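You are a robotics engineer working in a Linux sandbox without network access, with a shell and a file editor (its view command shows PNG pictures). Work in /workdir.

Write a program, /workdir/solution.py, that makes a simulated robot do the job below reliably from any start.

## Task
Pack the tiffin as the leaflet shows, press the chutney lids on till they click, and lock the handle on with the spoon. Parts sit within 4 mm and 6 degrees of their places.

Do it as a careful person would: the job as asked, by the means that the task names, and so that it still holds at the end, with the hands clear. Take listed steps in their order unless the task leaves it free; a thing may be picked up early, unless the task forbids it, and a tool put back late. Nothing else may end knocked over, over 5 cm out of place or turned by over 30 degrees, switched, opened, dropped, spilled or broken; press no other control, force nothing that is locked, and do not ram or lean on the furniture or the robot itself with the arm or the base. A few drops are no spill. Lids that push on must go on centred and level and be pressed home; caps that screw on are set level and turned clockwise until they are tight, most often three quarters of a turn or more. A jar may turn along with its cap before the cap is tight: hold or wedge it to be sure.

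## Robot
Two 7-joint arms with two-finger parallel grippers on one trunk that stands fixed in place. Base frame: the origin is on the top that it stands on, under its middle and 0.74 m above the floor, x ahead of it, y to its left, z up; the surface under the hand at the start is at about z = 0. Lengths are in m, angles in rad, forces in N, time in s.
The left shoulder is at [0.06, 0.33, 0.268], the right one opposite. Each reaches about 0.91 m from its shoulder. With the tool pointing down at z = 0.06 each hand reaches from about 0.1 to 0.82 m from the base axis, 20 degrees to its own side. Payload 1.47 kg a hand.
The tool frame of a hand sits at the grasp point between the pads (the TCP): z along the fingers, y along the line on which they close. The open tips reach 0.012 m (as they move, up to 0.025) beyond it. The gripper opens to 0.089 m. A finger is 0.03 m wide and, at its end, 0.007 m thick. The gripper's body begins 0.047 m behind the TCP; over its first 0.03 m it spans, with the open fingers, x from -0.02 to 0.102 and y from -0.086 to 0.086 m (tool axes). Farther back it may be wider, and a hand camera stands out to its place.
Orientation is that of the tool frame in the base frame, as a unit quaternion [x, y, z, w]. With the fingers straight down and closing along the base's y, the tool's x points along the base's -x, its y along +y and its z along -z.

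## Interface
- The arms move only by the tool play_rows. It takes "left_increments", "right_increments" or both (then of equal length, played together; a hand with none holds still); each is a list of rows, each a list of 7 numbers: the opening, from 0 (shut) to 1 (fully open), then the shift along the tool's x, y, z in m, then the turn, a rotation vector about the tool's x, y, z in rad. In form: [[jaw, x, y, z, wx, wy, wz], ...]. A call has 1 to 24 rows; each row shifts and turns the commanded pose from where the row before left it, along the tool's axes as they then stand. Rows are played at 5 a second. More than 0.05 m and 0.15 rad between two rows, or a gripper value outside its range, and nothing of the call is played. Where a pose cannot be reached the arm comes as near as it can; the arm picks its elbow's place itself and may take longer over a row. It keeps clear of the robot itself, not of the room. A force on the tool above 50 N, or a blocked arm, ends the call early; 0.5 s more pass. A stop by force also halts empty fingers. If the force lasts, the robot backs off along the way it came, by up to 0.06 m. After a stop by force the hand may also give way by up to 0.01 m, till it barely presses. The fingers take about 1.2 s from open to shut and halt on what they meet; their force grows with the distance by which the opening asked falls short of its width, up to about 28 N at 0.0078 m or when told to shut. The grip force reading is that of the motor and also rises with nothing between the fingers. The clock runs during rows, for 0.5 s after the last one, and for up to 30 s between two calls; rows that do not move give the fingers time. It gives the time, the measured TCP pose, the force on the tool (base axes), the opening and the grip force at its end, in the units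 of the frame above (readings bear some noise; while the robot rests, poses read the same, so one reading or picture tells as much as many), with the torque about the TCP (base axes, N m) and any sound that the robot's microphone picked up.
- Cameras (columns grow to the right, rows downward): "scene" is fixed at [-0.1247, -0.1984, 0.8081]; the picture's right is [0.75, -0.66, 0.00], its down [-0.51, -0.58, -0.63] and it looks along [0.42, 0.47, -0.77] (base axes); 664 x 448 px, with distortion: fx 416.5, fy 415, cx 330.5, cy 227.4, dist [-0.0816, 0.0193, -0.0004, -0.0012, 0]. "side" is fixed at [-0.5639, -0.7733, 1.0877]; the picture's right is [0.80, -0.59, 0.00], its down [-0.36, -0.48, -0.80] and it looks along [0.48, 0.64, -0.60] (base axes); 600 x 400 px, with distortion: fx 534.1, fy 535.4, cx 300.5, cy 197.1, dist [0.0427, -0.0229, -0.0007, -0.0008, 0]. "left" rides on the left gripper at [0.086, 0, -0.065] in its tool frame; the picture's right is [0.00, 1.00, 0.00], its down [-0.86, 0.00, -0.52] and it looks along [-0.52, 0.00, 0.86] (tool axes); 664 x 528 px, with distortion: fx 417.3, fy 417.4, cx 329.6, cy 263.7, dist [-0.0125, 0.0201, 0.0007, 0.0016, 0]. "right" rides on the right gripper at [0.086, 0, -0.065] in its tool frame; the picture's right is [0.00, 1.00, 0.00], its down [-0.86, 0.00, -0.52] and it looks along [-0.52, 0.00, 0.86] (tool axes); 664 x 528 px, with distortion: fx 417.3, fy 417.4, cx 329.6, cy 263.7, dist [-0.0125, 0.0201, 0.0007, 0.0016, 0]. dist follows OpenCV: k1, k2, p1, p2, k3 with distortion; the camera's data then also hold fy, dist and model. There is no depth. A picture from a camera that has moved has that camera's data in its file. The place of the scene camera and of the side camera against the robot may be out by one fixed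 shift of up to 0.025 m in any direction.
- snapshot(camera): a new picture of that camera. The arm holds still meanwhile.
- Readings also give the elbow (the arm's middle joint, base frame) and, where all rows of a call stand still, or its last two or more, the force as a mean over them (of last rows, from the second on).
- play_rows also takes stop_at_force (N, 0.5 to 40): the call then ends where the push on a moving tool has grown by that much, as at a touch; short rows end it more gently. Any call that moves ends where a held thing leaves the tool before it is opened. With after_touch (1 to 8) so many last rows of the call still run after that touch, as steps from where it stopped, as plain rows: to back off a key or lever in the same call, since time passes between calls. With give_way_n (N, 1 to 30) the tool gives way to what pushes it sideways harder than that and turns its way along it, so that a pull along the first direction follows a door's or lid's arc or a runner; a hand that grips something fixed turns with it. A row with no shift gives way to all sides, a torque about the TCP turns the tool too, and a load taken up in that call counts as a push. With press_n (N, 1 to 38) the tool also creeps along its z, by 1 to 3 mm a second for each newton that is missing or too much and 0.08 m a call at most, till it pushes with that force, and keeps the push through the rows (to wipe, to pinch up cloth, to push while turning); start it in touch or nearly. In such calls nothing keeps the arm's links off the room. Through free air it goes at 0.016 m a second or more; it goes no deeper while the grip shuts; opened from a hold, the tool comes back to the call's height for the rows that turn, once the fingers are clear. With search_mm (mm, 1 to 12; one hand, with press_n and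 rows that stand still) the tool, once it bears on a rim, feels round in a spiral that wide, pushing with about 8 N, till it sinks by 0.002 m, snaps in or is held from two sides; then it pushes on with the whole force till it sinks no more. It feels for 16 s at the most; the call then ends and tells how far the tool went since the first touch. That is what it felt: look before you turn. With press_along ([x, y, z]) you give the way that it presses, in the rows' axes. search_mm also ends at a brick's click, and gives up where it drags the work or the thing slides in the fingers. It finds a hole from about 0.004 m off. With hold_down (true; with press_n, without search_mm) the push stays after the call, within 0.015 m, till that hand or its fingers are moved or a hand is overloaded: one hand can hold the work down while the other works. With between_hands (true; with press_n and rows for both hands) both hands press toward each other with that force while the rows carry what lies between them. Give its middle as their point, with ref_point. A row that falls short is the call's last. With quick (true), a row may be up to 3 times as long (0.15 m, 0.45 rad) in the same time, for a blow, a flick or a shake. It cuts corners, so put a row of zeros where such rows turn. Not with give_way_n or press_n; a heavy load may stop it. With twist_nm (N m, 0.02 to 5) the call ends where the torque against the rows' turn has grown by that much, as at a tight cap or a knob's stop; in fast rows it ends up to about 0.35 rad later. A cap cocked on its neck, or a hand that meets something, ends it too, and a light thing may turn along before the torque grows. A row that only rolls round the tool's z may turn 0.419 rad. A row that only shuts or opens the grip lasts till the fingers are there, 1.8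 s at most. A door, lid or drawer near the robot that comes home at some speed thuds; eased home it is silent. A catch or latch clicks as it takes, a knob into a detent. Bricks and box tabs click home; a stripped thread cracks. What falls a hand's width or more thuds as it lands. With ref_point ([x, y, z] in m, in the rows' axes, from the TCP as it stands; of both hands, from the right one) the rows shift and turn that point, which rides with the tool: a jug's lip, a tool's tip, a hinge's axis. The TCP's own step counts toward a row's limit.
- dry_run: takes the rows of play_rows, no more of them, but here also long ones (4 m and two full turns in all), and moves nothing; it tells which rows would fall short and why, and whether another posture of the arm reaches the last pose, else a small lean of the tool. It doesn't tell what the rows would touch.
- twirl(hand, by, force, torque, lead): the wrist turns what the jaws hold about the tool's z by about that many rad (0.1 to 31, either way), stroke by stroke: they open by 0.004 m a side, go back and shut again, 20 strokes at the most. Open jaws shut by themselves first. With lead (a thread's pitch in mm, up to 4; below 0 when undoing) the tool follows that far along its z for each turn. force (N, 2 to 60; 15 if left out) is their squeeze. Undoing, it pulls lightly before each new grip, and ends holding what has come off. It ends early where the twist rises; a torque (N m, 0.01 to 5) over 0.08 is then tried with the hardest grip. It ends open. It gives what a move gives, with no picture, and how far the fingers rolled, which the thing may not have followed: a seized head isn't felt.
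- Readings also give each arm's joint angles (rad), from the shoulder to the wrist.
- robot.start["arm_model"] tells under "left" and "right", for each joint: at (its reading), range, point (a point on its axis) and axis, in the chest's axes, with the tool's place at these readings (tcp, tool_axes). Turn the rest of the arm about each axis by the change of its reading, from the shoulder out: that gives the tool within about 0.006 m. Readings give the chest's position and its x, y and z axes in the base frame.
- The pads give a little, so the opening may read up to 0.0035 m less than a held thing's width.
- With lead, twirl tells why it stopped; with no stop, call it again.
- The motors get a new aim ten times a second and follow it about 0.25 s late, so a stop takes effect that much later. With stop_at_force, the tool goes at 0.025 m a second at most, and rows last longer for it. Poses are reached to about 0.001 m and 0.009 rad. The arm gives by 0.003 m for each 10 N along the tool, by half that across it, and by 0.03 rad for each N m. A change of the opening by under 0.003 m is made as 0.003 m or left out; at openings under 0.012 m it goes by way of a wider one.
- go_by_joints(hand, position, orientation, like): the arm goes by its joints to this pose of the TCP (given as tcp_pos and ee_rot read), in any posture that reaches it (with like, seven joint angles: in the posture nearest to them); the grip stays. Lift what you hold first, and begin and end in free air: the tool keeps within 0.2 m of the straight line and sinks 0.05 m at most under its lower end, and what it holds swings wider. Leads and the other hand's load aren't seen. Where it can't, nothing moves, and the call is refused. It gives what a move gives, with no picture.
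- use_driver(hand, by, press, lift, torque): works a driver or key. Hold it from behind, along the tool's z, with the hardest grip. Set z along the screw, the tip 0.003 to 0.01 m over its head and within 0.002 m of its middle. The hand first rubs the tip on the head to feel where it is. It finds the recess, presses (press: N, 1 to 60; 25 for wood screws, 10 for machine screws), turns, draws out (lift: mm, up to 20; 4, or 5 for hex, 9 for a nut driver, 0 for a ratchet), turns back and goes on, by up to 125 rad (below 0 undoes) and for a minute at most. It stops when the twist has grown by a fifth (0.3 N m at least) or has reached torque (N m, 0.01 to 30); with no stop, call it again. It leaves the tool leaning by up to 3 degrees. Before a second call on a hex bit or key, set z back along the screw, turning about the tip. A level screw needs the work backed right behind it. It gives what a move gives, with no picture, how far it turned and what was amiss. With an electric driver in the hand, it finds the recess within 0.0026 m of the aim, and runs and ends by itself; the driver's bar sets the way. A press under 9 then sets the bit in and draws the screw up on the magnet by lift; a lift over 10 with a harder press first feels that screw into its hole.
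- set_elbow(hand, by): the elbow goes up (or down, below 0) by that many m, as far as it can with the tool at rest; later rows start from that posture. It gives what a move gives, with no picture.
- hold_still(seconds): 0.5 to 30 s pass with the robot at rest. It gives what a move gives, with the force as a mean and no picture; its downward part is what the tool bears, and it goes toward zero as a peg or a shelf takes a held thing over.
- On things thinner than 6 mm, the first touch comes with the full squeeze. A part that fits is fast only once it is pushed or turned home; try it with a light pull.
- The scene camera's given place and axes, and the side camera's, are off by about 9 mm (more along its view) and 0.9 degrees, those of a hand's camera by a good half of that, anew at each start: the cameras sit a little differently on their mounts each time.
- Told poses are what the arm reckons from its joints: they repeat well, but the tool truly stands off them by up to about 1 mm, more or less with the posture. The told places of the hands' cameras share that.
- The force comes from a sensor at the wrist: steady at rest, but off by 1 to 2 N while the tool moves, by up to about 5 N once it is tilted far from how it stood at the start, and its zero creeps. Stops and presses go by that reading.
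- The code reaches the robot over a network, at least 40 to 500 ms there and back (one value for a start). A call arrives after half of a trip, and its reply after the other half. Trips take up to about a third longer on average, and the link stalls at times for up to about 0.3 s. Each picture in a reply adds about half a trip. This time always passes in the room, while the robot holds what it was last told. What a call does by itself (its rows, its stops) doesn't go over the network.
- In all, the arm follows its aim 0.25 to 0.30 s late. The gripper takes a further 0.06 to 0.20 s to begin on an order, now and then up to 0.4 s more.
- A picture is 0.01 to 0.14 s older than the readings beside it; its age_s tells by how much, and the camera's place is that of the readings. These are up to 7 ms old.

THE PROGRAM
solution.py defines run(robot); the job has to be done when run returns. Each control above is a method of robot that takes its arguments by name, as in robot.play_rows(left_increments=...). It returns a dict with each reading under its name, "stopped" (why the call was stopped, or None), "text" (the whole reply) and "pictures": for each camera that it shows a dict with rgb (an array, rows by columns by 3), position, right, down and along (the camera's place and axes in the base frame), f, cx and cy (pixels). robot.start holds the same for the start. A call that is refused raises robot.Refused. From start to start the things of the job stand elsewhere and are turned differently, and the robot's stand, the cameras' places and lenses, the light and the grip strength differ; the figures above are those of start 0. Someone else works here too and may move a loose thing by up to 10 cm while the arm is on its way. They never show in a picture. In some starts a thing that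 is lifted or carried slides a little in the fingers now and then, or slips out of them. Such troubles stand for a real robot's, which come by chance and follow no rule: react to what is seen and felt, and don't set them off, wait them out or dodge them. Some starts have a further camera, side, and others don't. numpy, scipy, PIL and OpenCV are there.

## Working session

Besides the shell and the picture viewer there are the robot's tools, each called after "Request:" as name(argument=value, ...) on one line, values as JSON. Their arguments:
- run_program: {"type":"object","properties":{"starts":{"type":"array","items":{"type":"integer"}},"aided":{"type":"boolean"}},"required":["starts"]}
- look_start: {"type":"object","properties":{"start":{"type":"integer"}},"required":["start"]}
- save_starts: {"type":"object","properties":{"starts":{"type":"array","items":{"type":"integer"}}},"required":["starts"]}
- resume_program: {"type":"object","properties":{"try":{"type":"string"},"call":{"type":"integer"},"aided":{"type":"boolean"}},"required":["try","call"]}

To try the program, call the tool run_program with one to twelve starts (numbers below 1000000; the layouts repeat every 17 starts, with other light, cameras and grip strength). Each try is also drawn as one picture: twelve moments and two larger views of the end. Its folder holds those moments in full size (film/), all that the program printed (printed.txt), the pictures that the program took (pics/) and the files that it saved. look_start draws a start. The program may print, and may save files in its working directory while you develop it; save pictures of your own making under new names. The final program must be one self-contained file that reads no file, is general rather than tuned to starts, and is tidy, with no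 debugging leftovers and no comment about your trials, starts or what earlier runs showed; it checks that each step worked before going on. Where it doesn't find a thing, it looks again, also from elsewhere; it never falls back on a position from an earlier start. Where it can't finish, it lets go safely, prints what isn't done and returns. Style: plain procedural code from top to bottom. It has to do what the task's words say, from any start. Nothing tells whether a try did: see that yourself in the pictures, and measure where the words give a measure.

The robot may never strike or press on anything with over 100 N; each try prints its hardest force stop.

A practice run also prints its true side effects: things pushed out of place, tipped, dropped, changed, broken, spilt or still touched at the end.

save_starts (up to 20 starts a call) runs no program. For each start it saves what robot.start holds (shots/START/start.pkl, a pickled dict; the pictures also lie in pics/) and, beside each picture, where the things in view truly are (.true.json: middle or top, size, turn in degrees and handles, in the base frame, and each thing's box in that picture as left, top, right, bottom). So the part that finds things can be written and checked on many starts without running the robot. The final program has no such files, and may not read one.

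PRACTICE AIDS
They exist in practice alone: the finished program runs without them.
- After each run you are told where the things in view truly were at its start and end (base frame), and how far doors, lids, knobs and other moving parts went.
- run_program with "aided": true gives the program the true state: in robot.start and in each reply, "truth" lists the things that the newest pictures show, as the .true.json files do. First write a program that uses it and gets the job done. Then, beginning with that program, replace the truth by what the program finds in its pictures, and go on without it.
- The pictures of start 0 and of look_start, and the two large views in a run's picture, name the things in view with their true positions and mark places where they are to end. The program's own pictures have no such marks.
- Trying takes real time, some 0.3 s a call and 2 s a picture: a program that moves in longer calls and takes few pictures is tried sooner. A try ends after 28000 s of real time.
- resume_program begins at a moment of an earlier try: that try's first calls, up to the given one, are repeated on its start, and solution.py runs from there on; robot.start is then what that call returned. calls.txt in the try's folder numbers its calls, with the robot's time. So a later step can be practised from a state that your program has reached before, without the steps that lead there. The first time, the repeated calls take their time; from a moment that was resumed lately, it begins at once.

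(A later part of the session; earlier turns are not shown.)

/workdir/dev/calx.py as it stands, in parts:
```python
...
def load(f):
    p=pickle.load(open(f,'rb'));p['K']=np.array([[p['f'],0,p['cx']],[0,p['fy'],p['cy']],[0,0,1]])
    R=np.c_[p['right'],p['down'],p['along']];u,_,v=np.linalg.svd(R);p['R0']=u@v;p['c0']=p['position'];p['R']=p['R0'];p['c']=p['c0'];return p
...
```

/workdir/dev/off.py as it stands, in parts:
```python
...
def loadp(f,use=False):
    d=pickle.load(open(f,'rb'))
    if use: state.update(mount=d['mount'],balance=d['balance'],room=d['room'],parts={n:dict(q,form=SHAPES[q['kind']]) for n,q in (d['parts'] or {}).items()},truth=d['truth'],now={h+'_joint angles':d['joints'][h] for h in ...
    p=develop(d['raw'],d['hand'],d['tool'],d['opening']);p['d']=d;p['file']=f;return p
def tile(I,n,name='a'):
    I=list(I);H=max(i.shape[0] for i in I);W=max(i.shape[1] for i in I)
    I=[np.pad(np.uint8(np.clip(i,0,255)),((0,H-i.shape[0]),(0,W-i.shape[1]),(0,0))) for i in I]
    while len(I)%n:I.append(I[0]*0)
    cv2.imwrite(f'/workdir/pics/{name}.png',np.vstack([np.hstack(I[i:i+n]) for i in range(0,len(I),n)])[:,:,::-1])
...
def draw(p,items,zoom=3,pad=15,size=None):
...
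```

Request:
resume_program(try="019_start19", call=161, aided=true)

```text
start 19: the program ran to its end; ended at 399 s after 51 calls; force stops 0; side effects: tiffin roll1 is still touched; picture: runs/020_start19/film.png
truly, at the start (base frame, m): tiffin carrier middle [0.257, 0.213, 0.09], turned 25.0 degrees; two-part tiffin tin middle [0.208, 0.401, 0.025], turned 80.0 degrees; two-part tiffin tin middle [0.222, 0.595, 0.025], turned 169.0 degrees; four-part tiffin tin middle [0.463, 0.556, 0.025], turned 17.0 degrees; shallow tiffin cover middle [0.449, 0.304, 0.009], turned -70.0 degrees; carrying handle middle [0.464, 0.159, 0.025], turned 0.0 degrees; locking spoon middle [0.446, -0.107, 0.019], turned -83.0 degrees; cheela roll middle [0.284, 0.056, 0.015], turned -2.0 degrees; cheela roll middle [0.284, -0.004, 0.015], turned 3.0 degrees; laddu middle [0.253, -0.063, 0.019], turned 90.0 degrees; laddu middle [0.253, -0.125, 0.019], turned 160.0 degrees; laddu middle [0.315, -0.063, 0.019], turned -130.0 degrees; laddu middle [0.315, -0.125, 0.019], turned -60.0 degrees; mint chutney pot middle [0.076, 0.159, 0.014], turned -172.0 degrees; tomato chutney pot middle [0.585, -0.073, 0.014], turned 130.0 degrees; chutney pot lid middle [0.618, -0.163, 0.005], turned 76.0 degrees
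truly, at the end (base frame, m): tiffin carrier middle [0.257, 0.213, 0.09], turned 25.0 degrees; two-part tiffin tin middle [0.208, 0.401, 0.025], turned 80.0 degrees; two-part tiffin tin middle [0.258, 0.213, 0.029], turned -156.0 degrees; four-part tiffin tin middle [0.463, 0.556, 0.025], turned 17.0 degrees; shallow tiffin cover middle [0.449, 0.304, 0.009], turned -70.0 degrees; carrying handle middle [0.464, 0.159, 0.025], turned 0.0 degrees; locking spoon middle [0.446, -0.107, 0.019], turned -83.0 degrees; cheela roll middle [0.283, 0.056, 0.015], turned -2.0 degrees; cheela roll middle [0.284, -0.004, 0.015], turned 3.0 degrees; laddu middle [0.253, -0.063, 0.019], turned 90.0 degrees; laddu middle [0.253, -0.125, 0.019], turned 160.0 degrees; laddu middle [0.315, -0.063, 0.019], turned -130.0 degrees; laddu middle [0.315, -0.125, 0.019], turned -60.0 degrees; mint chutney pot middle [0.076, 0.159, 0.014], turned -172.0 degrees; tomato chutney pot middle [0.585, -0.073, 0.014], turned 130.0 degrees; chutney pot lid middle [0.618, -0.163, 0.005], turned 76.0 degrees
29 29.3 0.0 [0.4, 0.4, -0.4]  [([0.284, 0.056, 0.015], [0.084, 0.028, 0.022])]
  hold 29.3 0.1 [0.5, 0.4, -0.4]  [([0.284, 0.056, 0.015], [0.084, 0.028, 0.022])]
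  lifted 29.3 0.1 [0.6, 0.4, -0.7]  [([0.284, 0.056, 0.015], [0.084, 0.028, 0.022])]
28 28.1 0.1 [0.4, 0.1, -0.2]  [([0.284, 0.055, 0.015], [0.084, 0.028, 0.022])]
  hold 28.1 0.1 [0.4, 0.3, -0.3]  [([0.284, 0.055, 0.015], [0.084, 0.028, 0.022])]
  lifted 28.1 0.1 [0.1, 0.3, -0.7]  [([0.284, 0.055, 0.015], [0.084, 0.028, 0.022])]
27.5 27.1 0.7 [0.3, 0.4, -0.4]  [([0.284, 0.055, 0.015], [0.084, 0.028, 0.022])]
  hold 27.1 0.7 [0.4, 0.5, -0.4]  [([0.284, 0.055, 0.015], [0.084, 0.028, 0.022])]
  lifted 27.1 0.0 [0.4, 0.1, -0.6]  [([0.284, 0.056, 0.015], [0.084, 0.028, 0.022])]
27 27.6 0.0 [0.5, 0.2, -0.2]  [([0.284, 0.055, 0.015], [0.084, 0.028, 0.022])]
  hold 27.6 0.5 [0.4, 0.3, -0.1]  [([0.284, 0.055, 0.015], [0.084, 0.028, 0.022])]
  lifted 27.1 0.1 [0.3, 0.4, -0.6]  [([0.284, 0.055, 0.015], [0.084, 0.028, 0.022])]
26.5 26.9 0.7 [0.3, 0.5, 0.0]  [([0.284, 0.055, 0.015], [0.084, 0.028, 0.022])]
  hold 26.9 0.6 [0.4, 0.4, 0.1]  [([0.284, 0.055, 0.015], [0.084, 0.028, 0.022])]
  lifted 26.9 0.7 [0.9, 0.3, -1.0]  [([0.283, 0.056, 0.021], [0.084, 0.028, 0.022])]
26 26.4 1.2 [0.6, 0.3, 0.1]  [([0.283, 0.055, 0.015], [0.084, 0.028, 0.022])]
  hold 26.4 0.9 [0.8, 0.4, 0.0]  [([0.283, 0.055, 0.015], [0.084, 0.028, 0.022])]
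  lifted 26.4 0.7 [0.4, 0.3, -0.8]  [([0.283, 0.055, 0.023], [0.084, 0.028, 0.022])]
25.5 25.9 0.6 [0.2, 0.5, 0.0]  [([0.283, 0.055, 0.015], [0.084, 0.028, 0.022])]
  hold 25.9 1.4 [0.5, 0.3, 0.2]  [([0.283, 0.055, 0.015], [0.084, 0.028, 0.022])]
  lifted 25.9 1.9 [0.2, 0.4, -1.0]  [([0.283, 0.055, 0.023], [0.084, 0.028, 0.022])]
25 25.7 1.9 [0.1, 0.2, -0.1]  [([0.283, 0.055, 0.015], [0.084, 0.028, 0.022])]
  hold 25.7 1.9 [0.3, 0.3, 0.1]  [([0.283, 0.055, 0.015], [0.084, 0.028, 0.022])]
  lifted 25.7 1.7 [0.3, 0.2, -0.9]  [([0.283, 0.056, 0.023], [0.084, 0.028, 0.022])]
24.5 25.2 1.8 [0.4, 0.4, 0.0]  [([0.283, 0.055, 0.015], [0.084, 0.028, 0.022])]
  hold 25.2 2.1 [0.4, 0.7, 0.0]  [([0.283, 0.055, 0.015], [0.084, 0.028, 0.022])]
  lifted 25.2 1.6 [0.4, 0.3, -1.0]  [([0.283, 0.055, 0.023], [0.084, 0.028, 0.022])]
24 25.2 2.0 [0.5, 0.5, 0.2]  [([0.283, 0.055, 0.015], [0.084, 0.028, 0.022])]
  hold 25.2 2.6 [0.7, 0.4, 0.1]  [([0.283, 0.055, 0.015], [0.084, 0.028, 0.022])]
  lifted 25.2 2.8 [0.5, 0.4, -1.1]  [([0.283, 0.056, 0.023], [0.084, 0.028, 0.022])]
```

```bash
cd /workdir && for s in 17 20 22; do echo == $s; grep -E "laddu" runs/019_start$s/log.txt | grep -E "track .* laddu .*(pick|inspect)|grip|hold .* laddu [0-9]|lowered" | grep -v "upper tin" | sed -E 's/moved \[[^]]*\]//; s/ +/ /g; s/y0.0//; s/laddu//g' | cut -c1-130 | head -42; done
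```

```text
== 17
[1066.1] track first  0.73 true [ 0.7 -0.7 -2. ]  t0/0 pick first 
[1073.8] grip first  0.0324 10.0 [-0.3 0.1 -0.4]
[1087.9] hold first  0.43 off grip [ 2.6 1.8 -0.6 0. 0. 0. ] true [-2.1 -2.2 0.1]  t1/0 0.0324
[1092.9] hold first  0.59 off grip [ 1.9 1.5 0.2 0. -0. 0. ] true [-0.7 -1.3 -1.1]  t1/0 0.0324
[1098.1] lowered first  0 -0.3 [-0.3 0. -0.5]
[1112.6] track first  0.69 true [ 0.2 -0.4 -1.4]  t15/0 inspect
[1123.6] track first  0.61 true [-1. -0.9 -1.4]  t15/0 pick first 
[1130.8] grip first  0.0276 0.3 [-0.4 -0.6 -0.1]
[1132.1] grip first  0.0264 2.6 [-0.6 -0.5 0.6]
[1148.5] track first  0.7 true [ 0.2 -1. -1.4]  t18/0 inspect
[1159.8] track first  0.61 true [-0.7 -0.9 -1.4]  t18/0 pick first 
[1166.7] grip first  0.0281 0.9 [-0.6 -1. -0.2]
[1168.6] grip first  0.0259 1.4 [-1.1 -0.2 2.2]
[1185.1] track first  0.71 true [ 0.4 -0.6 -1.7]  t35/0 inspect
[1196.3] track first  0.55 true [ 0.1 -0.7 -1.7]  t35/0 pick first 
[1203.5] grip first  0.0283 0.1 [-0.2 -0.1 -0.7]
[1204.8] grip first  0.0271 5.1 [ 0.1 -0.2 -0.4]
[1221.9] track first  0.68 true [-0.4 -0.8 -0.8]  t35/0 inspect
[1239.1] track second  0.71 true [-0.1 -1.3 -1.3]  t0/0 pick second 
[1246.1] grip second  0.0319 9.8 [-0.2 0. -0.4]
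[1259.6] hold second  0.7 off grip [-0.9 0.4 0.9 0. 0. -0. ] true [ 0. -0.9 -2.4]  t3/0 0.0319
[1264.6] hold second  0.53 off grip [-0.9 0.7 0.5 0. -0. 0. ] true [ 0.4 -0.6 -1.5]  t3/0 0.0319
[1269.8] lowered second  0 -0.1 [-0.3 0. -1.1]
[1284.2] track first  0.63 true [-0. 0.1 -2. ]  t35/0 inspect
[1284.2] track second  0.66 true [-0.3 -0.7 -1.8]  t13/0 inspect
[1293.9] track second  0.7 true [ 0.3 0.3 -1.8]  t13/0 pick second 
[1301.1] grip second  0.0281 0.0 [-0.6 0. -0.6]
[1302.4] grip second  0.0264 4.6 [-0.6 -0.1 0.3]
[1320.4] track first  0.63 true [-0.3 -0.3 -2.1]  t35/0 inspect
[1320.4] track second  0.61 true [-0.7 -0.2 -1.6]  t21/0 inspect
[1330.2] track second  0.56 true [-0.5 -0.2 -1.6]  t21/0 pick second 
[1337.1] grip second  0.0281 0.5 [-0.9 0.2 -0.5]
[1338.5] grip second  0.0269 5.6 [-0.7 -0.2 -0.5]
[1355.9] track first  0.64 true [ 0.6 -0.2 -2. ]  t35/0 inspect
[1355.9] track second  0.64 true [ 0.7 0.4 -1. ]  t35/0 inspect
[1374.2] track third  0.82 true [-0. -0.5 -1.6]  t0/0 pick third 
[1382.0] grip third  0.0324 9.3 [-0.4 0.1 -0.2]
[1397.0] hold third  0.59 off grip [-2.7 -0.2 1.6 0. -0. 0. ] true [ 2.7 0.4 -2.1]  t1/0 0.0324
[1402.1] hold third  0.55 off grip [-3.5 -0.2 1.9 0. -0. -0. ] true [ 2.8 -0.3 -2.5]  t1/0 0.0324
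[1407.3] lowered third  0 1.0 [-0.2 0.2 1.7]
[1426.0] track first  0.67 true [ 0.4 0.1 -2. ]  t35/1 inspect
[1426.0] track second  0.66 true [ 0.5 -0.2 -1.2]  t35/1 inspect
== 20
[1103.0] track first  0.81 true [-0.7 -0.3 -1.3]  t0/0 pick first 
[1110.6] grip first  0.0317 6.4 [-0.4 0.5 0. ]
[1126.3] hold first  0.64 off grip [-1.1 0.8 1.3 0. -0. 0. ] true [-0.8 -0.4 -1.8]  t0/0 0.0317
[1131.7] hold first  0.68 off grip [-1.4 1.2 0.4 -0. -0. 0. ] true [-0.5 -0.4 -1.9]  t0/0 0.0317
[1137.2] lowered first  0 -0.5 [ 0. 0.5 -0.6]
[1154.3] track first  0.73 true [-0.8 -0.4 -2.7]  t29/0 inspect
[1166.8] track first  0.64 true [-1.1 -0.6 -2.7]  t29/0 pick first 
[1174.2] grip first  0.0281 0.1 [-0.2 0.2 -0.2]
[1175.6] grip first  0.0256 0.2 [0.4 0.2 0.1]
[1177.3] grip first  0.0252 6.7 [-0.2 0.3 0.4]
[1197.0] track first  0.7 true [-0.9 -0.1 -1.8]  t35/0 inspect
[1209.8] track first  0.65 true [-1.2 0.1 -1.8]  t35/0 pick first 
[1217.2] grip first  0.0284 0.1 [ 0.2 0.5 -0.3]
[1218.6] grip first  0.0268 3.2 [0.3 0.4 0. ]
[1237.1] track first  0.69 true [-1.5 -0.8 -1.8]  t35/0 inspect
[1258.4] track second  0.79 true [-1.2 -0.7 -1.6]  t0/0 pick second 
[1266.3] grip second  0.032 8.2 [ 0.1 0.4 -0.2]
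[1283.0] hold second  0.57 off grip [ 1. 1.5 0.3 0. -0. 0. ] true [-1.4 -1.9 -1.8]  t0/0 0.032
[1288.5] hold second  0.64 off grip [ 0.5 1.5 0.2 0. -0. 0. ] true [-0.8 -1.2 -1.7]  t0/0 0.032
[1293.9] lowered second  0 -0.6 [ 0.4 0.1 -0.3]
[1310.9] track first  0.68 true [-1.5 -1. -2. ]  t35/0 inspect
[1310.9] track second  0.71 true [-1. 0.3 -2.3]  t14/0 inspect
[1326.7] track second  0.7 true [ 0.1 -1.1 -2.2]  t14/0 pick second 
[1334.3] grip second  0.0275 0.1 [ 0.3 0.3 -0.1]
[1335.7] grip second  0.0256 1.5 [0.4 0.7 1. ]
[1337.3] grip second  0.0245 5.3 [0.4 0.5 1.6]
[1356.1] track first  0.71 true [-1.2 0. -2.7]  t35/0 inspect
[1356.1] track second  0.68 true [-0.7 -0.1 -2.2]  t32/0 inspect
[1371.8] track second  0.72 true [ 0.4 -0.8 -2.1]  t32/0 pick second 
[1379.1] grip second  0.0275 0.0 [0. 0.5 0. ]
[1380.5] grip second  0.0259 2.0 [0.3 0.7 0.4]
[1400.2] track first  0.72 true [-1.1 0.4 -1.3]  t35/0 inspect
[1400.2] track second  0.69 true [-0.6 -0. -2.2]  t35/0 inspect
[1423.5] track third  0.82 true [-0.2 -0.4 -1.6]  t0/0 pick third 
[1431.1] grip third  0.0324 8.6 [0.2 0.5 0.2]
[1445.7] hold third  0.58 off grip [0.6 1. 0. 0. 0. 0. ] true [-0.3 -0.8 -1.1]  t2/0 0.0324
[1451.0] hold third  0.65 off grip [ 1. 1.6 -0.4 0. 0. 0. ] true [-0.5 -1.3 -0.5]  t2/0 0.0324
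[1456.7] lowered third  0 -0.3 [ 0.4 0.5 -0.2]
[1477.7] track first  0.35 true [2. 2.4 9.3]  t35/0 inspect
[1477.7] track second  0.41 true [-1. -4.9 9.6]  t35/0 inspect
[1477.7] track third  0.48 true [ 3.5 1.3 10.4]  t16/0 inspect
[1498.4] track third  0.11 true [-7.7 -0.7 38.6]  t16/0 pick third 
== 22
[995.0] track first  0.81 true [ 0.5 0.3 -2.5]  t35/0 pick first 
[1002.4] grip first  0.0323 12.7 [-0.8 -0.1 -0.7]
[1015.2] hold first  0.69 off grip [-2.1 0.4 0.7 0. -0. 0. ] true [ 2.6 0.3 -3.2]  t31/0 0.032
[1020.1] hold first  0.7 off grip [-2.1 0.5 0.4 -0. -0. 0. ] true [ 2.6 0.2 -3.3]  t31/0 0.032
[1025.2] lowered first  0 -0.1 [-0.7 -0.2 -0.8]
[1044.5] track first  0.68 true [-0.2 0.5 -1.5]  t35/0 inspect
[1054.5] track first  0.65 true [-0.8 -0.6 -1.5]  t35/0 pick first 
[1061.3] grip first  0.028 0.1 [-0.4 -0.3 -0.5]
[1065.9] grip first  0.0259 2.3 [-0.4 -0.4 0.7]
[1082.7] track first  0.7 true [ 0.4 0.3 -1.5]  t35/0 inspect
[1101.1] track second  0.82 true [-0.9 0.5 -1.4]  t0/0 pick second 
[1108.6] grip second  0.0317 10.9 [-0.4 -0.1 -0.4]
[1121.9] hold second  0.65 off grip [ 0.7 -0.7 -0.3 -0. 0. -0. ] true [-1.7 0.3 -1.2]  t1/0 0.0317
[1126.8] hold second  0.66 off grip [ 1.1 -0.8 -0.2 -0. 0. -0. ] true [-0.9 0.6 -0.7]  t0/0 0.0317
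[1131.9] lowered second  0 0.3 [-0.2 -0.2 -0.6]
[1146.5] track first  0.7 true [ 0.3 0.2 -1.7]  t35/0 inspect
[1146.5] track second  0.69 true [-0.6 1.1 -1.3]  t25/0 inspect
[1157.4] track second  0.7 true [ 0.5 -1.1 -1.3]  t25/0 pick second 
[1164.3] grip second  0.0275 0.1 [-0.5 -0.2 -0.4]
[1165.6] grip second  0.0269 4.3 [-0.5 -0.2 -0.4]
[1183.1] track first  0.68 true [ 0.3 0.1 -1.9]  t35/0 inspect
[1183.1] track second  0.69 true [ 0.2 0. -2. ]  t35/0 inspect
[1193.8] track second  0.72 true [ 0.4 -0.5 -2. ]  t35/0 pick second 
[1200.6] grip second  0.0285 0.1 [-0.5 -0.1 -0.3]
[1201.9] grip second  0.0259 3.3 [-0.6 -0.4 1. ]
[1218.5] track first  0.69 true [ 0.3 0.1 -1.8]  t35/0 inspect
[1218.5] track second  0.66 true [-0.2 0.5 -1.5]  t35/0 inspect
[1235.3] track third  0.82 true [ 0.8 -0.1 -2.4]  t35/0 pick third 
[1242.5] grip third  0.0301 5.2 [-0.9 -0.1 -0.4]
[1256.5] hold third  0.59 off grip [-1.9 -0.4 0.2 -0. 0. -0. ] true [ 2.1 -0.7 -2.7]  t34/0 0.0301
[1261.4] hold third  0.68 off grip [-1.3 -0.8 0.2 -0. -0. -0. ] true [ 1.3 -0.7 -3.2]  t34/0 0.0301
[1266.5] lowered third  0 0.5 [-0.5 -0.4 -0.6]
[1281.8] track first  0.7 true [ 0.3 0.2 -1. ]  t35/0 inspect
[1281.8] track second  0.67 true [ 0.1 -0.4 -1.4]  t35/0 inspect
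[1281.8] track third  0.71 true [-0.7 0.6 -0.8]  t35/0 inspect
[1291.9] track third  0.74 true [-0.3 0.8 -0.6]  t35/0 pick third 
[1298.8] grip third  0.0275 0.1 [-0.4 -0.2 -0.5]
[1300.1] grip third  0.0275 7.5 [-0.3 -0.2 -0.5]
[1317.1] track first  0.74 true [0.1 0. 0.6]  t35/0 inspect
[1317.1] track second  0.81 true [ 0.1 -0.1 0.6]  t35/0 inspect
[1317.1] track third  0.81 true [-0.5 0.3 -0.8]  t35/0 inspect
[1338.4] track fourth  0.86 true [ 1.3 -0. -2.8]  t35/0 pick fourth 
```

```bash
cd /workdir && python3 - <<'E'
import pickle,glob
for f in sorted(glob.glob('runs/019_start19/p*.pkl'))[::4]:
    d=pickle.load(open(f,'rb'))
    print(f[-8:-4],d['calls'],[(round(o['centre'][0]*1000),round(o['centre'][1]*1000),round(o['centre'][2]*1000),o['tilt']) for o in d['truth'] if o['name']=='laddu'])
print([o for o in d['truth'] if o['name']=='laddu'][:1])
E
```

```text
p000 3 [(253, -63, 19, 0), (253, -125, 19, 0), (315, -63, 19, 0), (315, -125, 19, 0)]
p004 15 [(253, -63, 19, 0), (253, -125, 19, 0), (315, -63, 19, 0), (315, -125, 19, 0)]
p008 27 [(253, -63, 19, 0), (253, -125, 19, 0), (315, -63, 19, 0), (315, -125, 19, 0)]
p012 41 [(253, -63, 19, 0), (253, -125, 19, 0), (315, -63, 19, 0), (315, -125, 19, 0)]
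p016 56 [(253, -63, 19, 0), (253, -125, 19, 0), (315, -63, 19, 0), (315, -125, 19, 0)]
p020 68 [(253, -63, 19, 0), (253, -125, 19, 0), (315, -63, 19, 0), (315, -125, 19, 0)]
p024 82 [(253, -63, 19, 0), (253, -125, 19, 0), (315, -63, 19, 0), (315, -125, 19, 0)]
p028 94 [(253, -63, 19, 0), (253, -125, 19, 0), (315, -63, 19, 0), (315, -125, 19, 0)]
p032 115 [(253, -63, 19, 0), (253, -125, 19, 0), (315, -63, 19, 0), (315, -125, 19, 0)]
p036 145 [(253, -63, 19, 0), (253, -125, 19, 0), (315, -63, 19, 0), (315, -125, 19, 0)]
p040 174 [(253, -63, 19, 0), (253, -125, 19, 0), (315, -63, 19, 0), (315, -125, 19, 0)]
p044 196 [(253, -63, 19, 0), (253, -125, 19, 0), (315, -63, 19, 0), (315, -125, 19, 0)]
p048 226 [(253, -63, 19, 0), (253, -125, 19, 0), (315, -63, 19, 0), (315, -125, 19, 0)]
p052 248 [(245, -67, 18, 35), (254, -134, 18, 35), (324, -65, 18, 35), (315, -125, 19, 0)]
p056 271 [(245, -67, 18, 35), (254, -134, 18, 35), (324, -65, 18, 35), (315, -125, 19, 0)]
p060 300 [(245, -67, 18, 35), (254, -134, 18, 35), (324, -65, 18, 35), (315, -125, 19, 0)]
p064 313 [(245, -67, 18, 35), (254, -134, 18, 35), (324, -65, 18, 35), (315, -125, 19, 0)]
p068 341 [(245, -67, 18, 35), (254, -134, 18, 35), (324, -65, 18, 35), (315, -125, 19, 0)]
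p072 363 [(245, -67, 18, 35), (254, -134, 18, 35), (324, -65, 18, 35), (315, -125, 19, 0)]
p076 391 [(245, -67, 18, 35), (254, -134, 18, 35), (324, -65, 18, 35), (315, -125, 19, 0)]
p080 412 [(245, -67, 18, 35), (254, -134, 18, 35), (324, -65, 18, 35), (320, -117, 18, 35)]
p084 442 [(245, -67, 18, 35), (254, -134, 18, 35), (324, -65, 18, 35), (320, -117, 18, 35)]
p088 464 [(245, -67, 18, 35), (254, -134, 18, 35), (324, -65, 18, 35), (320, -117, 18, 35)]
p092 487 [(245, -67, 18, 35), (254, -134, 18, 35), (324, -65, 18, 35), (320, -117, 18, 35)]
p096 516 [(245, -67, 18, 35), (254, -134, 18, 35), (324, -65, 18, 35), (320, -117, 18, 35)]
p100 529 [(245, -67, 18, 35), (254, -134, 18, 35), (324, -65, 18, 35), (320, -117, 18, 35)]
p104 559 [(245, -67, 18, 35), (254, -134, 18, 35), (324, -65, 18, 35), (320, -117, 18, 35)]
p108 598 [(245, -67, 18, 35), (254, -134, 18, 35), (324, -65, 18, 35), (320, -117, 18, 35)]
p112 628 [(245, -67, 18, 35), (254, -134, 18, 35), (324, -65, 18, 35), (320, -117, 18, 35)]
p116 649 [(245, -67, 18, 35), (254, -134, 18, 35), (324, -65, 18, 35), (320, -117, 18, 35)]
p120 677 [(245, -67, 18, 35), (254, -134, 18, 35), (324, -65, 18, 35), (320, -117, 18, 35)]
p124 698 [(245, -67, 18, 35), (254, -134, 18, 35), (324, -65, 18, 35), (320, -117, 18, 35)]
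p128 719 [(245, -67, 18, 35), (254, -134, 18, 35), (324, -65, 18, 35), (320, -117, 18, 35)]
p132 750 [(245, -67, 18, 35), (254, -134, 18, 35), (324, -65, 18, 35), (320, -117, 18, 35)]
p136 763 [(245, -67, 18, 35), (254, -134, 18, 35), (324, -65, 18, 35), (320, -117, 18, 35)]
p140 791 [(245, -67, 18, 35), (254, -134, 18, 35), (324, -65, 18, 35), (320, -117, 18, 35)]
p144 813 [(245, -67, 18, 35), (254, -134, 18, 35), (324, -65, 18, 35), (320, -117, 18, 35)]
[{'name': 'laddu', 'centre': [0.245, -0.067, 0.018], 'size': [0.033, 0.033, 0.031], 'yaw': 94.0, 'tilt': 35, 'foot_top_z': [-0.007, 0.043]}]
```

```bash
cd /workdir && cat dev/off.py; grep -n "picture" runs/019_start22/log.txt | tail -32 | tr -s ' ' | cut -d' ' -f3- | tr '\n' ';'; grep -n "laddu" src/m4*.py src/m5*.py
```

```text
import sys,glob,pickle,os
for m in sorted(glob.glob('/workdir/src/m*.py'))+['/workdir/src/dbg.py']: exec(compile(open(m).read(),m,'exec'))
state.update(offline=True,mount={h:np.zeros(6) for h in HANDS},balance={h:np.ones(3) for h in HANDS})
def reset(): state.update(mount={h:np.zeros(6) for h in HANDS},balance={h:np.ones(3) for h in HANDS})
def loadp(f,use=False):
    d=pickle.load(open(f,'rb'))
    if use: state.update(mount=d['mount'],balance=d['balance'],room=d['room'],parts={n:dict(q,form=SHAPES[q['kind']]) for n,q in (d['parts'] or {}).items()},truth=d['truth'],now={h+'_joint angles':d['joints'][h] for h in HANDS})
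    p=develop(d['raw'],d['hand'],d['tool'],d['opening']);p['d']=d;p['file']=f;return p
def tile(I,n,name='a'):
    I=list(I);H=max(i.shape[0] for i in I);W=max(i.shape[1] for i in I)
    I=[np.pad(np.uint8(np.clip(i,0,255)),((0,H-i.shape[0]),(0,W-i.shape[1]),(0,0))) for i in I]
    while len(I)%n:I.append(I[0]*0)
    cv2.imwrite(f'/workdir/pics/{name}.png',np.vstack([np.hstack(I[i:i+n]) for i in range(0,len(I),n)])[:,:,::-1])
def loadrun(d,cal=True):
    reset();F=sorted(glob.glob(d+'/p*.pkl'));P=[loadp(f) for f in F[:30]]
    for h in HANDS: state['balance'][h]=balance_colours([p for p in P[:12] if p['hand']==h])
    for l in open(d+'/log.txt'):
        if 'mount' in l:
            w=l.split('mount')[1];state['mount'][w.split()[0]]=np.array(w.split('[')[1].split(']')[0].split(),float)/1000
    for p in P:correct(p)
    T={}
    for p in P:
        for o in p['d']['truth'] or []:T[o['name'],round(o['centre'][0],2),round(o['centre'][1],2)]=o
    return P,list(T.values())
def draw(p,items,zoom=3,pad=15,size=None):
    px=[project(p,moved(pose,edges_in_view(SHAPES[k],pose,p)[0])) for k,pose in items];A=np.vstack(px)
    lo=np.maximum(A.min(0)-pad,0).astype(int);hi=np.minimum(A.max(0)+pad,[664,528]).astype(int)
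    if size:zoom=size/max(hi-lo)
    im=cv2.resize(p['raw'][lo[1]:hi[1],lo[0]:hi[0]],None,fx=zoom,fy=zoom,interpolation=cv2.INTER_CUBIC)
    for a,c in zip(px,itertools.cycle([(255,0,255),(0,80,255),(0,255,255)])):
        for u in a: cv2.circle(im,tuple(np.int32(((u-lo+0.5)*zoom-0.5)*16).tolist()),18,c,-1,cv2.LINE_AA,4)
    return im[::-1,::-1]
89 left hold second laddu;90 left hold second laddu;91 left inspect;92 left inspect;93 left pick second laddu;94 left inspect;95 left inspect;96 left pick second laddu;97 left inspect;98 left inspect;99 left pick third laddu;100 left hold third laddu;101 left hold third laddu;102 left inspect;103 left inspect;104 left pick third laddu;105 left inspect;106 left inspect;107 left pick fourth laddu;108 left hold fourth laddu;109 left hold fourth laddu;110 left inspect;111 left inspect;112 left search;113 left search;114 left search;115 left search;116 left search;117 left search;118 left search;119 left search;120 left search;src/m4_shapes.py:77:    "laddu": shape(14.5, [(0, 0, 17, 30)], [ring(9, 14.5)],
```

```bash
cd /workdir && cat src/m4*.py src/m5*.py
```

```text
# ---------------------------------------------------------------- the shapes of the parts (drawn in mm)

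def ring(radius, z, other_radius=None, x=0.0):
    angles = np.linspace(0, 2 * np.pi, 73)
    return np.c_[x + radius * np.cos(angles), (other_radius or radius) * np.sin(angles), np.full(73, float(z))]


def oblong(x_from, x_to, y_from, y_to, z):
    return np.array([(x_from, y_from, z), (x_to, y_from, z), (x_to, y_to, z), (x_from, y_to, z), (x_from, y_from, z)])


def mirrored(line, signs=((1, 1), (-1, 1), (1, -1), (-1, -1))):
    return [np.array(line, float) * (x, y, 1) for x, y in signs]


def dotted(lines, gap):
    """Points along some lines, each with its line's direction: rows of x, y, z, dx, dy, dz."""
    rows = [np.zeros((0, 6))]
    for line in lines:
        line = np.array(line, float)
        steps = np.diff(line, axis=0)
        lengths = np.linalg.norm(steps, axis=1) + 1e-9
        ends = np.cumsum(lengths)
        count = max(1, round(ends[-1] / gap))
        along = (np.arange(count) + 0.5) * ends[-1] / count
        index = np.searchsorted(ends, along)
        ways = steps[index] / lengths[index, None]
        rows.append(np.c_[line[index + 1] - ways * (ends[index] - along)[:, None], ways])
    return np.vstack(rows)


def shape(level, plan, patch, edges=(), details=(), bodies=(), period=0.0):
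    """A kind of part.

    level: the height of its plainest outline; plan: upright cylinders (x, y, radius, top) that cover it;
    patch: lines along which it shows its colour; edges and details: its sharp upper edges;
    bodies: convex pieces that show as outlines; period: the turn after which it looks the same.
    """
    return {"level": level * MM, "top": plan[0][3] * MM, "plan": np.array(plan) * MM, "period": period,
            "patch": dotted([np.array(line) * MM for line in patch], 4 * MM)[:, :3],
            "edges": dotted([np.array(line) * MM for line in edges], 4 * MM),
            "details": dotted([np.array(line) * MM for line in details], 1.5 * MM),
            "bodies": [np.array(body) * MM for body in bodies]}


def tin_shape(height, dividers):
    ears = [line for y in (10.2, 12.2) for line in mirrored([(61, y, height - 3), (67.5, y, height - 3)])]
    return shape(height - 1, [(0, 0, 60, height), (57, 0, 15, height), (-57, 0, 15, height)], [ring(35, height)],
                 edges=[ring(57.4, height - 1), ring(60.2, height - 1)] + dividers, details=ears, period=np.pi)


DIVIDER = mirrored([(-52, 1, 24.5), (52, 1, 24.5)], ((1, 1), (1, -1)))
CROSS_DIVIDER = mirrored([(1, 4, 24.5), (1, 52, 24.5)])
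CROSS_EDGES = dotted([line * MM for line in CROSS_DIVIDER], 3 * MM)
UPRIGHTS = mirrored([(x, y, z) for x in (61.5, 64.5)
                     for y, z in ((-9, 3), (-9, 170), (-4, 179), (4, 179), (9, 170), (9, 3))], ((1, 1), (-1, 1)))
SHAPES = {
    "carrier": shape(4, [(0, 0, 66, 4)], [ring(40, 4)], edges=[ring(65, 3.5)[3:34], ring(65, 3.5)[39:70]],
                     details=mirrored(oblong(61.5, 64.5, -4, 4, 179), ((1, 1), (-1, 1))), bodies=UPRIGHTS, period=np.pi),
    "two-part tin": tin_shape(50, DIVIDER),
    "four-part tin": tin_shape(50, DIVIDER + CROSS_DIVIDER),
    "cover": tin_shape(18, []),
    "handle": shape(2.5, [(0, y, 16, 50) for y in (-28, -9, 9, 28)] + [(x, 0, 20, 3) for x in (-60, -30, 30, 60)],
                    mirrored([(35, 8, 2.5), (55, 8, 2.5)]),
                    edges=mirrored([(14, 16, 2.5), (71, 16, 2.5)]) + mirrored([(76, 0, 2.5), (76, 12, 2.5)])
                    + mirrored([(11, 19, 2.5), (11, 37, 2.5)]),
                    details=mirrored(oblong(60, 66, -10.3, 10.3, 2.5), ((1, 1), (-1, 1))), period=np.pi),
    "spoon": shape(2.5, [(x, 0, 8, 7) for x in range(-88, 50, 16)] + [(64, 0, 15, 7), (80, 0, 15, 7)],
                   [[(-80, 0, 2.5), (85, 0, 2.5)]],
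                   edges=mirrored([(-88, 4.5, 2.5), (48, 4.5, 2.5)], ((1, 1), (1, -1))),
                   details=[ring(22, 6.5, 14, 72), [(-88.5, 4.5, 2.5), (-94, 2, 2.5), (-94, -2, 2.5), (-88.5, -4.5, 2.5)]],
                   period=2 * np.pi),
    "roll": shape(11, [(x, 0, 14, 22) for x in range(-30, 31, 10)], [oblong(-32, 32, -6, 6, 15)],
                  bodies=[np.vstack([ring(11, x, 14, 11)[:, ::-1] for x in (-42, 42)])], period=np.pi),
    "laddu": shape(14.5, [(0, 0, 17, 30)], [ring(9, 14.5)],
                   bodies=[np.vstack([ring(16.1 * np.cos(angle), 14.5 + 15 * np.sin(angle))[::2]
                                      for angle in np.linspace(-1.45, 1.45, 17)])]),
    "pot": shape(28, [(0, 0, 20, 28)], [ring(13, 28)], edges=[ring(20, 28)], details=[ring(18.4, 28)],
                 bodies=[np.vstack([ring(18.8, 0), ring(20, 28)])]),
    "lid": shape(9, [(0, 0, 23, 10)], [ring(15, 10)], edges=[ring(21.7, 10)],
                 bodies=[np.vstack([ring(22.7, 0), ring(22.8, 9), ring(21.7, 10)])]),
}
TINTS = {"steel": (0.345, 0.335, 0.045, 0.03), "yellow": (0.47, 0.363, 0.04, 0.022), "orange": (0.55, 0.33, 0.045, 0.03),
         "red": (0.62, 0.21, 0.09, 0.05), "green": (0.29, 0.47, 0.07, 0.07)}


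# ---------------------------------------------------------------- finding parts in pictures

def likeness(rgb, tint):
    red, green, red_spread, green_spread = TINTS[tint]
    colour = shares(rgb)
    return np.exp(-0.5 * (((colour[..., 0] - red) / red_spread) ** 2 + ((colour[..., 1] - green) / green_spread) ** 2))


def edge_field(rgb, faint):
    """The way across the edge at each pixel as a doubled angle; its length nears 1 where the edge is plain."""
    across, down = (cv2.Scharr(rgb, cv2.CV_32F, *order, scale=1 / 32) for order in ((1, 0), (0, 1)))
    xx, yy, xy = (cv2.transform(a * b, np.ones((1, 3))) for a, b in ((across, across), (down, down), (across, down)))
    return np.dstack([xx - yy, 2 * xy]) / (xx + yy + faint ** 2)[..., None]


def doubled(normals):
    return np.c_[normals[:, 0] ** 2 - normals[:, 1] ** 2, 2 * normals[:, 0] * normals[:, 1]]


def behind_wall(points, eye, pose, height):
    """Which points the round wall of a tin, or of the stack, hides from the eye."""
    start = moved(inverse(pose), points)
    way = moved(inverse(pose), eye) - start
    a, b = (way[:, :2] ** 2).sum(axis=1) + 1e-12, (way[:, :2] * start[:, :2]).sum(axis=1)
    root = b * b - a * ((start[:, :2] ** 2).sum(axis=1) - 0.0585 ** 2)
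    crossings = (-b + np.sqrt(np.maximum(root, 0)) * np.array([[1], [-1]])) / a
    return (root > 0) & np.any((crossings > 0) & (start[:, 2] + crossings * way[:, 2] < height), axis=0)


def edges_in_view(form, pose, picture):
    """The edge points of a part that a picture shows, in the part's frame, and the way across each in the picture."""
    outlines = []
    for body in form["bodies"]:
        corners = cv2.convexHull(np.float32(project(picture, moved(pose, body))), returnPoints=False).ravel()
        outlines.append(body[np.r_[corners, corners[0]]])
    edges = np.vstack([form["edges"], form["details"], dotted(outlines, 2 * MM if len(outlines) == 1 else 10 * MM)])
    points, eye = moved(pose, edges[:, :3]), picture["pose"][:3, 3]
    pixels = project(picture, points)
    along = project(picture, moved(pose, edges[:, :3] + 0.2 * MM * edges[:, 3:])) - pixels
    shown = sample(picture["seen"], pixels) > 0
    for wall in picture.get("walls", []) + ([(pose, form["top"] - MM)] if form["plan"][0, 2] == 60 * MM else []):
        shown &= ~behind_wall(points, eye, *wall)
    normals = along[:, ::-1] * (1, -1) / (np.linalg.norm(along, axis=1, keepdims=True) + 1e-9)
    return edges[shown, :3], normals[shown]


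def views_of(form, pose, pictures):
    views = [(picture, *edges_in_view(form, pose, picture)) for picture in pictures]
    return [view for view in views if len(view[1]) >= 8]


def edge_scores(views, poses):
    """How well the edges agree with the pictures, from 0 to 1, for each of several nearby poses."""
    total = np.zeros(len(poses))
    for picture, points, normals in views:
        pixels = project(picture, points @ poses[:, :3, :3].transpose(0, 2, 1) + poses[:, None, :3, 3])
        total += (sample(picture["field"], pixels) * doubled(normals)).sum(axis=(1, 2))
    return total / max(16, sum(len(points) for _, points, _ in views))


def edge_score(form, pose, pictures):
    return edge_scores(views_of(form, pose, pictures), pose[None])[0]


def tint_score(form, tint, pose, pictures):
    values = [np.zeros(1)]
    for picture in pictures:
        pixels = project(picture, moved(pose, form["patch"]))
        values.append(likeness(sample(picture["rgb"], pixels), tint)[sample(picture["seen"], pixels) > 0])
    return np.concatenate(values).mean()


def nearest_edges(picture, pixels, normals, reach):
    """How far along each normal the picture's edge lies, in pixels, and how plain it is."""
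    steps = np.arange(-2 * reach - 1, 2 * reach + 1.1, 0.25)
    profile = sample(picture["rgb"], pixels[:, None] + steps[:, None] * normals[:, None])
    slope = np.linalg.norm(ndimage.gaussian_filter1d(profile, 2, axis=1, order=1, mode="nearest"), axis=2) * 4
    before, here, after = slope[:, :-2], slope[:, 1:-1], slope[:, 2:]
    merit = ((here >= before) & (here > after)) * here / (here + 12) * np.exp(-0.5 * (steps[1:-1] / reach) ** 2)
    best = (np.arange(len(pixels)), merit.argmax(axis=1))
    between = (after[best] - before[best]) / (2 * (2 * here[best] - before[best] - after[best]) + 1e-6)
    return steps[1:-1][best[1]] + 0.25 * np.clip(between, -1, 1), (merit[best] > 0) * here[best] ** 2 / (here[best] ** 2 + 40)


def fit(form, pose, pictures, spread, pivot=None):
    """Moves a part's pose until its edges lie on those of the pictures.

    spread is how far it may be off: three shifts and three turns in the axes of pivot.
    """
    pivot, spread = pose if pivot is None else pivot, np.array(spread) + 1e-7
    rest = inverse(pivot) @ pose
    views, chance, six = views_of(form, pose, pictures), np.random.default_rng(0), np.zeros(6)
    for width in (1, 0.7, 0.4, 0.25, 0.15, 0.08):
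        tries = six + np.vstack([np.zeros(6), chance.normal(size=(300, 6))]) * spread * width
        poses = np.tile(np.eye(4), (len(tries), 1, 1))
        poses[:, :3, 3], poses[:, :3, :3] = tries[:, :3], Rotation.from_rotvec(tries[:, 3:]).as_matrix()
        six = tries[(edge_scores(views, pivot @ poses @ rest) - 0.003 * ((tries / spread) ** 2).sum(axis=1)).argmax()]
    for reach in (2.5, 2, 1.5, 1.5):
        poses = [pivot @ twist(six + change) @ rest for change in np.vstack([np.zeros(6), np.diag(spread) * 0.01])]
        rows = [np.zeros((0, 8))]
        for picture, points, normals in views_of(form, poses[0], pictures):
            pixels = np.array([project(picture, moved(nearby, points)) for nearby in poses])
            slopes = ((pixels[1:] - pixels[0]) * normals).sum(axis=2).T * 100
            rows.append(np.column_stack([slopes, *nearest_edges(picture, pixels[0], normals, reach)]))
        rows, step = np.vstack(rows), np.zeros(6)
        for _ in range(5):
            weight = rows[:, 7] / (1 + ((rows[:, 6] - rows[:, :6] @ step) / (0.5 * reach)) ** 2)
            weighted = rows[:, :6].T * weight
            step = np.linalg.solve(weighted @ rows[:, :6] + np.eye(6), weighted @ rows[:, 6] - six / spread)
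        six = six + step * spread
    return pivot @ twist(six) @ rest


def level_spread(form, shift, rise=0.0):
    return shift, shift, rise, 0, 0, shift / 0.06 if form["period"] else 0


def best_views(pictures, pose, count=5):
    """The pictures that see a place from nearest and steepest."""
    def cost(picture):
        way = picture["pose"][:3, 3] - pose[:3, 3]
        return way @ way / way[2]
    near = moved(pose, ring(0.03, 0.02)[::9])
    return sorted((picture for picture in pictures if sample(picture["seen"], project(picture, near)).mean() > 0.6),
                  key=cost)[:count]


def likely_places(form, tint, pictures, box, floor, count):
    """Rough poses at which the pictures, laid flat at the part's height, show its outline and its colour."""
    step = 1.5 * MM
    size = int((np.hypot(*form["plan"][:, :2].T) + form["plan"][:, 2]).max() / step) + 3
    grid = level_grid(np.add(box, np.array([-1, 1, -1, 1]) * size * step), floor + form["level"], step).astype(np.float32)
    layers, weights = np.zeros(grid.shape, np.float32), np.full(grid.shape[:2], 0.05, np.float32)
    for picture in pictures:
        eye = picture["pose"][:3, 3]
        near = np.ix_(abs(grid[:, 0, 1] - eye[1]) < 0.4, abs(grid[0, :, 0] - eye[0]) < 0.4)
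        if min(grid[near].shape) < 3:
            continue
        pixels = project(picture, grid[near])
        flat = cv2.GaussianBlur(sample(picture["rgb"], pixels), (0, 0), 0.6)
        weight = sample(picture["seen"], pixels) * ((eye[2] - grid[0, 0, 2]) / np.linalg.norm(grid[near] - eye, axis=2)) ** 4
        layers[near] += np.dstack([edge_field(flat, 8), likeness(flat, tint)]) * weight[..., None]
        weights[near] += weight
    layers = cv2.split(layers / weights[..., None])
    outlines = [body[np.r_[corners, corners[0]]] for body in form["bodies"]
                for corners in [cv2.convexHull(np.float32(body[:, :2]), returnPoints=False).ravel()]]
    edges = form["edges"][abs(form["edges"][:, 2] - form["level"]) < 2 * MM]
    edges = dotted(outlines, 2 * MM) if len(outlines) == 1 else np.vstack(
        [edges, form["details"][(abs(form["details"][:, 2] - form["level"]) < 5 * MM) & (len(form["plan"]) > 3)][::2]])
    best, best_yaw = np.zeros(weights.shape), np.zeros(weights.shape)
    for yaw in np.arange(0, form["period"], 2 / size) if len(form["plan"]) > 3 else [0.0]:
        stencil = np.zeros((2 * size + 1, 2 * size + 1, 3), np.float32)
        cells = np.int32(np.round(moved(at(yaw=yaw), edges[:, :3]) / step)) + size
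        np.add.at(stencil[..., :2], (cells[:, 1], cells[:, 0]), -doubled(moved(at(yaw=yaw), edges[:, 3:])) / len(cells))
        cells = np.int32(np.round(moved(at(yaw=yaw), form["patch"]) / step)) + size
        np.add.at(stencil[..., 2], (cells[:, 1], cells[:, 0]), 1 / len(cells))
        first, second, colour = (cv2.filter2D(layer, -1, mask, borderType=cv2.BORDER_CONSTANT)
                                 for layer, mask in zip(layers, cv2.split(stencil)))
        score = (first + second) * (colour + 0.1)
        best_yaw[score > best] = yaw
        best = np.maximum(best, score)
    peaks = np.argwhere((best == ndimage.maximum_filter(best, 15)) & (best > 0.04))
    peaks = sorted(map(tuple, peaks), key=lambda peak: -best[peak])[:count]
    return [at(*grid[peak][:2], floor, best_yaw[peak]) for peak in peaks]


def detect(kind, tint, pictures, box, floor, count):
    """Sightings (score, pose) of a kind of part that stands on a level at height floor within a box, best first."""
    form, found = SHAPES[kind], []
    for pose in likely_places(form, tint, pictures, box, floor, count):
        near = best_views(pictures, pose)
        if form["period"] and len(form["plan"]) <= 3:
            pose = fit(form, pose, near, (2 * MM, 2 * MM, 0, 0, 0, 0))
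            pose = max((pose @ at(yaw=yaw) for yaw in np.arange(0, np.pi, 1.5 * DEG)),
                       key=lambda turned: edge_score(form, turned, near[:3]))
        pose = fit(form, pose, near, level_spread(form, 1.5 * MM, 0.3 * MM))
        score = edge_score(form, pose, near) * min(1, 1.6 * tint_score(form, tint, pose, near))
        if kind.endswith("tin"):
            crossed = edge_score(dict(form, edges=CROSS_EDGES, details=CROSS_EDGES[:0]), pose, near) > 0.3
            score *= crossed == (kind == "four-part tin")
        found.append((score, pose))
    return sorted(found, key=lambda sighting: -sighting[0])
```

```bash
cd /workdir && cat > /tmp/v.py <<'E'
exec(open('dev/off.py').read())
I=[]
for f,n in (('runs/019_start22/p107.pkl','fourth laddu'),('runs/019_start22/p110.pkl','upper tin'),('runs/019_start22/p111.pkl','upper tin'),('runs/019_start22/p088.pkl','second laddu')):
    p=loadp(f,True);q=state['parts'][n]
    I.append(draw(p,[(q['kind'],q['pose'])],size=480,pad=30))
tile(I,2)
E
python3 /tmp/v.py; sed -n '/picture 110/,$p' runs/019_start22/log.txt | grep -v -E "go |route|picture" | cut -c1-170 | head -30;  sed -n '/^\[1456/,$p' runs/019_start20/log.txt | grep -v -E "go |route|glide" | cut -c1-170 | head -12
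```

```text
[1384.0]  track carrier 0.76 moved [-0.1  0.2  0.   0.   0.  -1.3] true [0.6 0.4 1.1] y0.3 t0/0 inspect
[1384.0]  track upper tin 0.5 moved [ 0.2  1.7 -3.  -0.  -0.  -2.1] true [0.5 0.1 6.4] y-0.2 t0/0 inspect
[1384.0]  track first laddu 0.3 moved [  1.5 -10.3  -0.8   0.   -0.    0. ] true [-8.7  7.9 26.3] y0.0 t35/0 inspect
[1384.0]  track first laddu 0.34 moved [  0.5 -11.6  -0.   -0.   -0.    0. ] true [-7.2  9.7 24.8] y0.0 t35/0 inspect
[1398.4] ! search first laddu 0 0.77 [0.2855 0.1346 0.0947] [0.5 0.4 1.8] y0.0 t35/0
[1398.4] ! search first laddu 0 0.72 [0.2428 0.129  0.0949] [ 0.2 -0.   1.6] y0.0 t35/0
[1398.4] ! search first laddu 0 0.68 [0.2437 0.0847 0.0949] [0.3 0.3 1.6] y0.0 t35/0
[1398.4] ! search first laddu 0 0.66 [0.2916 0.0897 0.0947] [-0.6  0.3  1.8] y0.0 t35/0
[1398.4]  track second laddu 0.26 moved [-0.1  6.6 -1.8 -0.  -0.  -0. ] true [ 7.3 -3.7 27.5] y0.0 t35/0 search
[1398.4]  track second laddu 0.25 moved [-0.3  7.3 -0.   0.   0.  -0. ] true [ 7.6 -4.7 24.3] y0.0 t35/0 search
[1413.0] ! search second laddu 0 0.78 [0.2857 0.1343 0.0946] [0.3 0.7 1.9] y0.0 t35/0
[1413.0] ! search second laddu 0 0.73 [0.2431 0.1289 0.0949] [-0.1  0.1  1.6] y0.0 t35/0
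[1413.0]  track third laddu 0.41 moved [ 1.  -1.6  1.3  0.   0.  -0. ] true [ 3.8 -2.8 16.3] y0.0 t35/0 search
[1413.0]  track fourth laddu 0.34 moved [-2.1 -5.6  3.3  0.   0.   0. ] true [-2.7  6.  10.3] y0.0 t35/0 search
[1413.0]  track fourth laddu 0.26 moved [ -2.5 -13.4  -0.    0.   -0.    0. ] true [-2.  16.2 15.4] y0.0 t35/0 search
[1425.2] ! search fourth laddu 0 0.81 [0.2856 0.1348 0.0946] [0.4 0.2 1.9] y0.0 t35/0
[1425.2] ! search fourth laddu 0 0.75 [0.2427 0.1292 0.0948] [ 0.3 -0.2  1.7] y0.0 t35/0
[1425.2] ! search fourth laddu 0 0.71 [0.2435 0.0845 0.0947] [0.5 0.5 1.8] y0.0 t35/0
[1425.2] ! fourth laddu l seen [-1.5 -3.2 -0.2] true [-1.4 -4.1 -1.5] y0.0 t35/0
[1425.2]  plan fourth laddu inf None None None False
[1425.2] ! no way fourth laddu
[1425.2] ! fourth laddu l seen [-1.5 -3.2 -0.2] true [-1.4 -4.1 -1.5] y0.0 t35/0
[1425.2]  plan fourth laddu inf None None None False
[1456.7]  lowered third laddu 0 -0.3 [ 0.4  0.5 -0.2]
[1471.5]   picture 109 right inspect
[1477.7]   picture 110 right inspect
[1477.7]  track carrier 0.68 moved [ 0.1  0.  -0.2 -0.   0.   1.2] true [-0.2  0.5  0.4] y-0.1 t0/0 inspect
[1477.7]  track upper tin 0.77 moved [ 0.9  0.3 -2.3 -0.  -0.   5. ] true [-0.8  0.3  3.7] y0.2 t0/0 inspect
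[1477.7]  track first laddu 0.35 moved [-4.6 -1.7  0.6  0.  -0.   0. ] true [2.  2.4 9.3] y0.0 t35/0 inspect
[1477.7]  track second laddu 0.41 moved [ 1.8  4.5 -1.7 -0.   0.   0. ] true [-1.  -4.9  9.6] y0.0 t35/0 inspect
[1477.7]  track third laddu 0.48 moved [ 1.1 -5.2 -1.6 -0.   0.  -0. ] true [ 3.5  1.3 10.4] y0.0 t16/0 inspect
[1477.7] ! third laddu r seen [ 0.2 -5.5 -1. ] true [ 1.9 -4.9 -0.5] y0.0 t16/0
[1477.7]  plan third laddu 1.8 right [ 0.9442  0.0344  0.      1.4705 -0.      1.6367  2.5753] [ 0.9422 -0.1258 -0.      2.1079  0.      1.1595  2.7264] False
[1498.4]   picture 111 right pick third laddu
[1498.4]  track third laddu 0.11 moved [ 1.7 -0.4  0.   0.   0.  -0. ] true [-7.7 -0.7 38.6] y0.0 t16/0 pick third laddu
```

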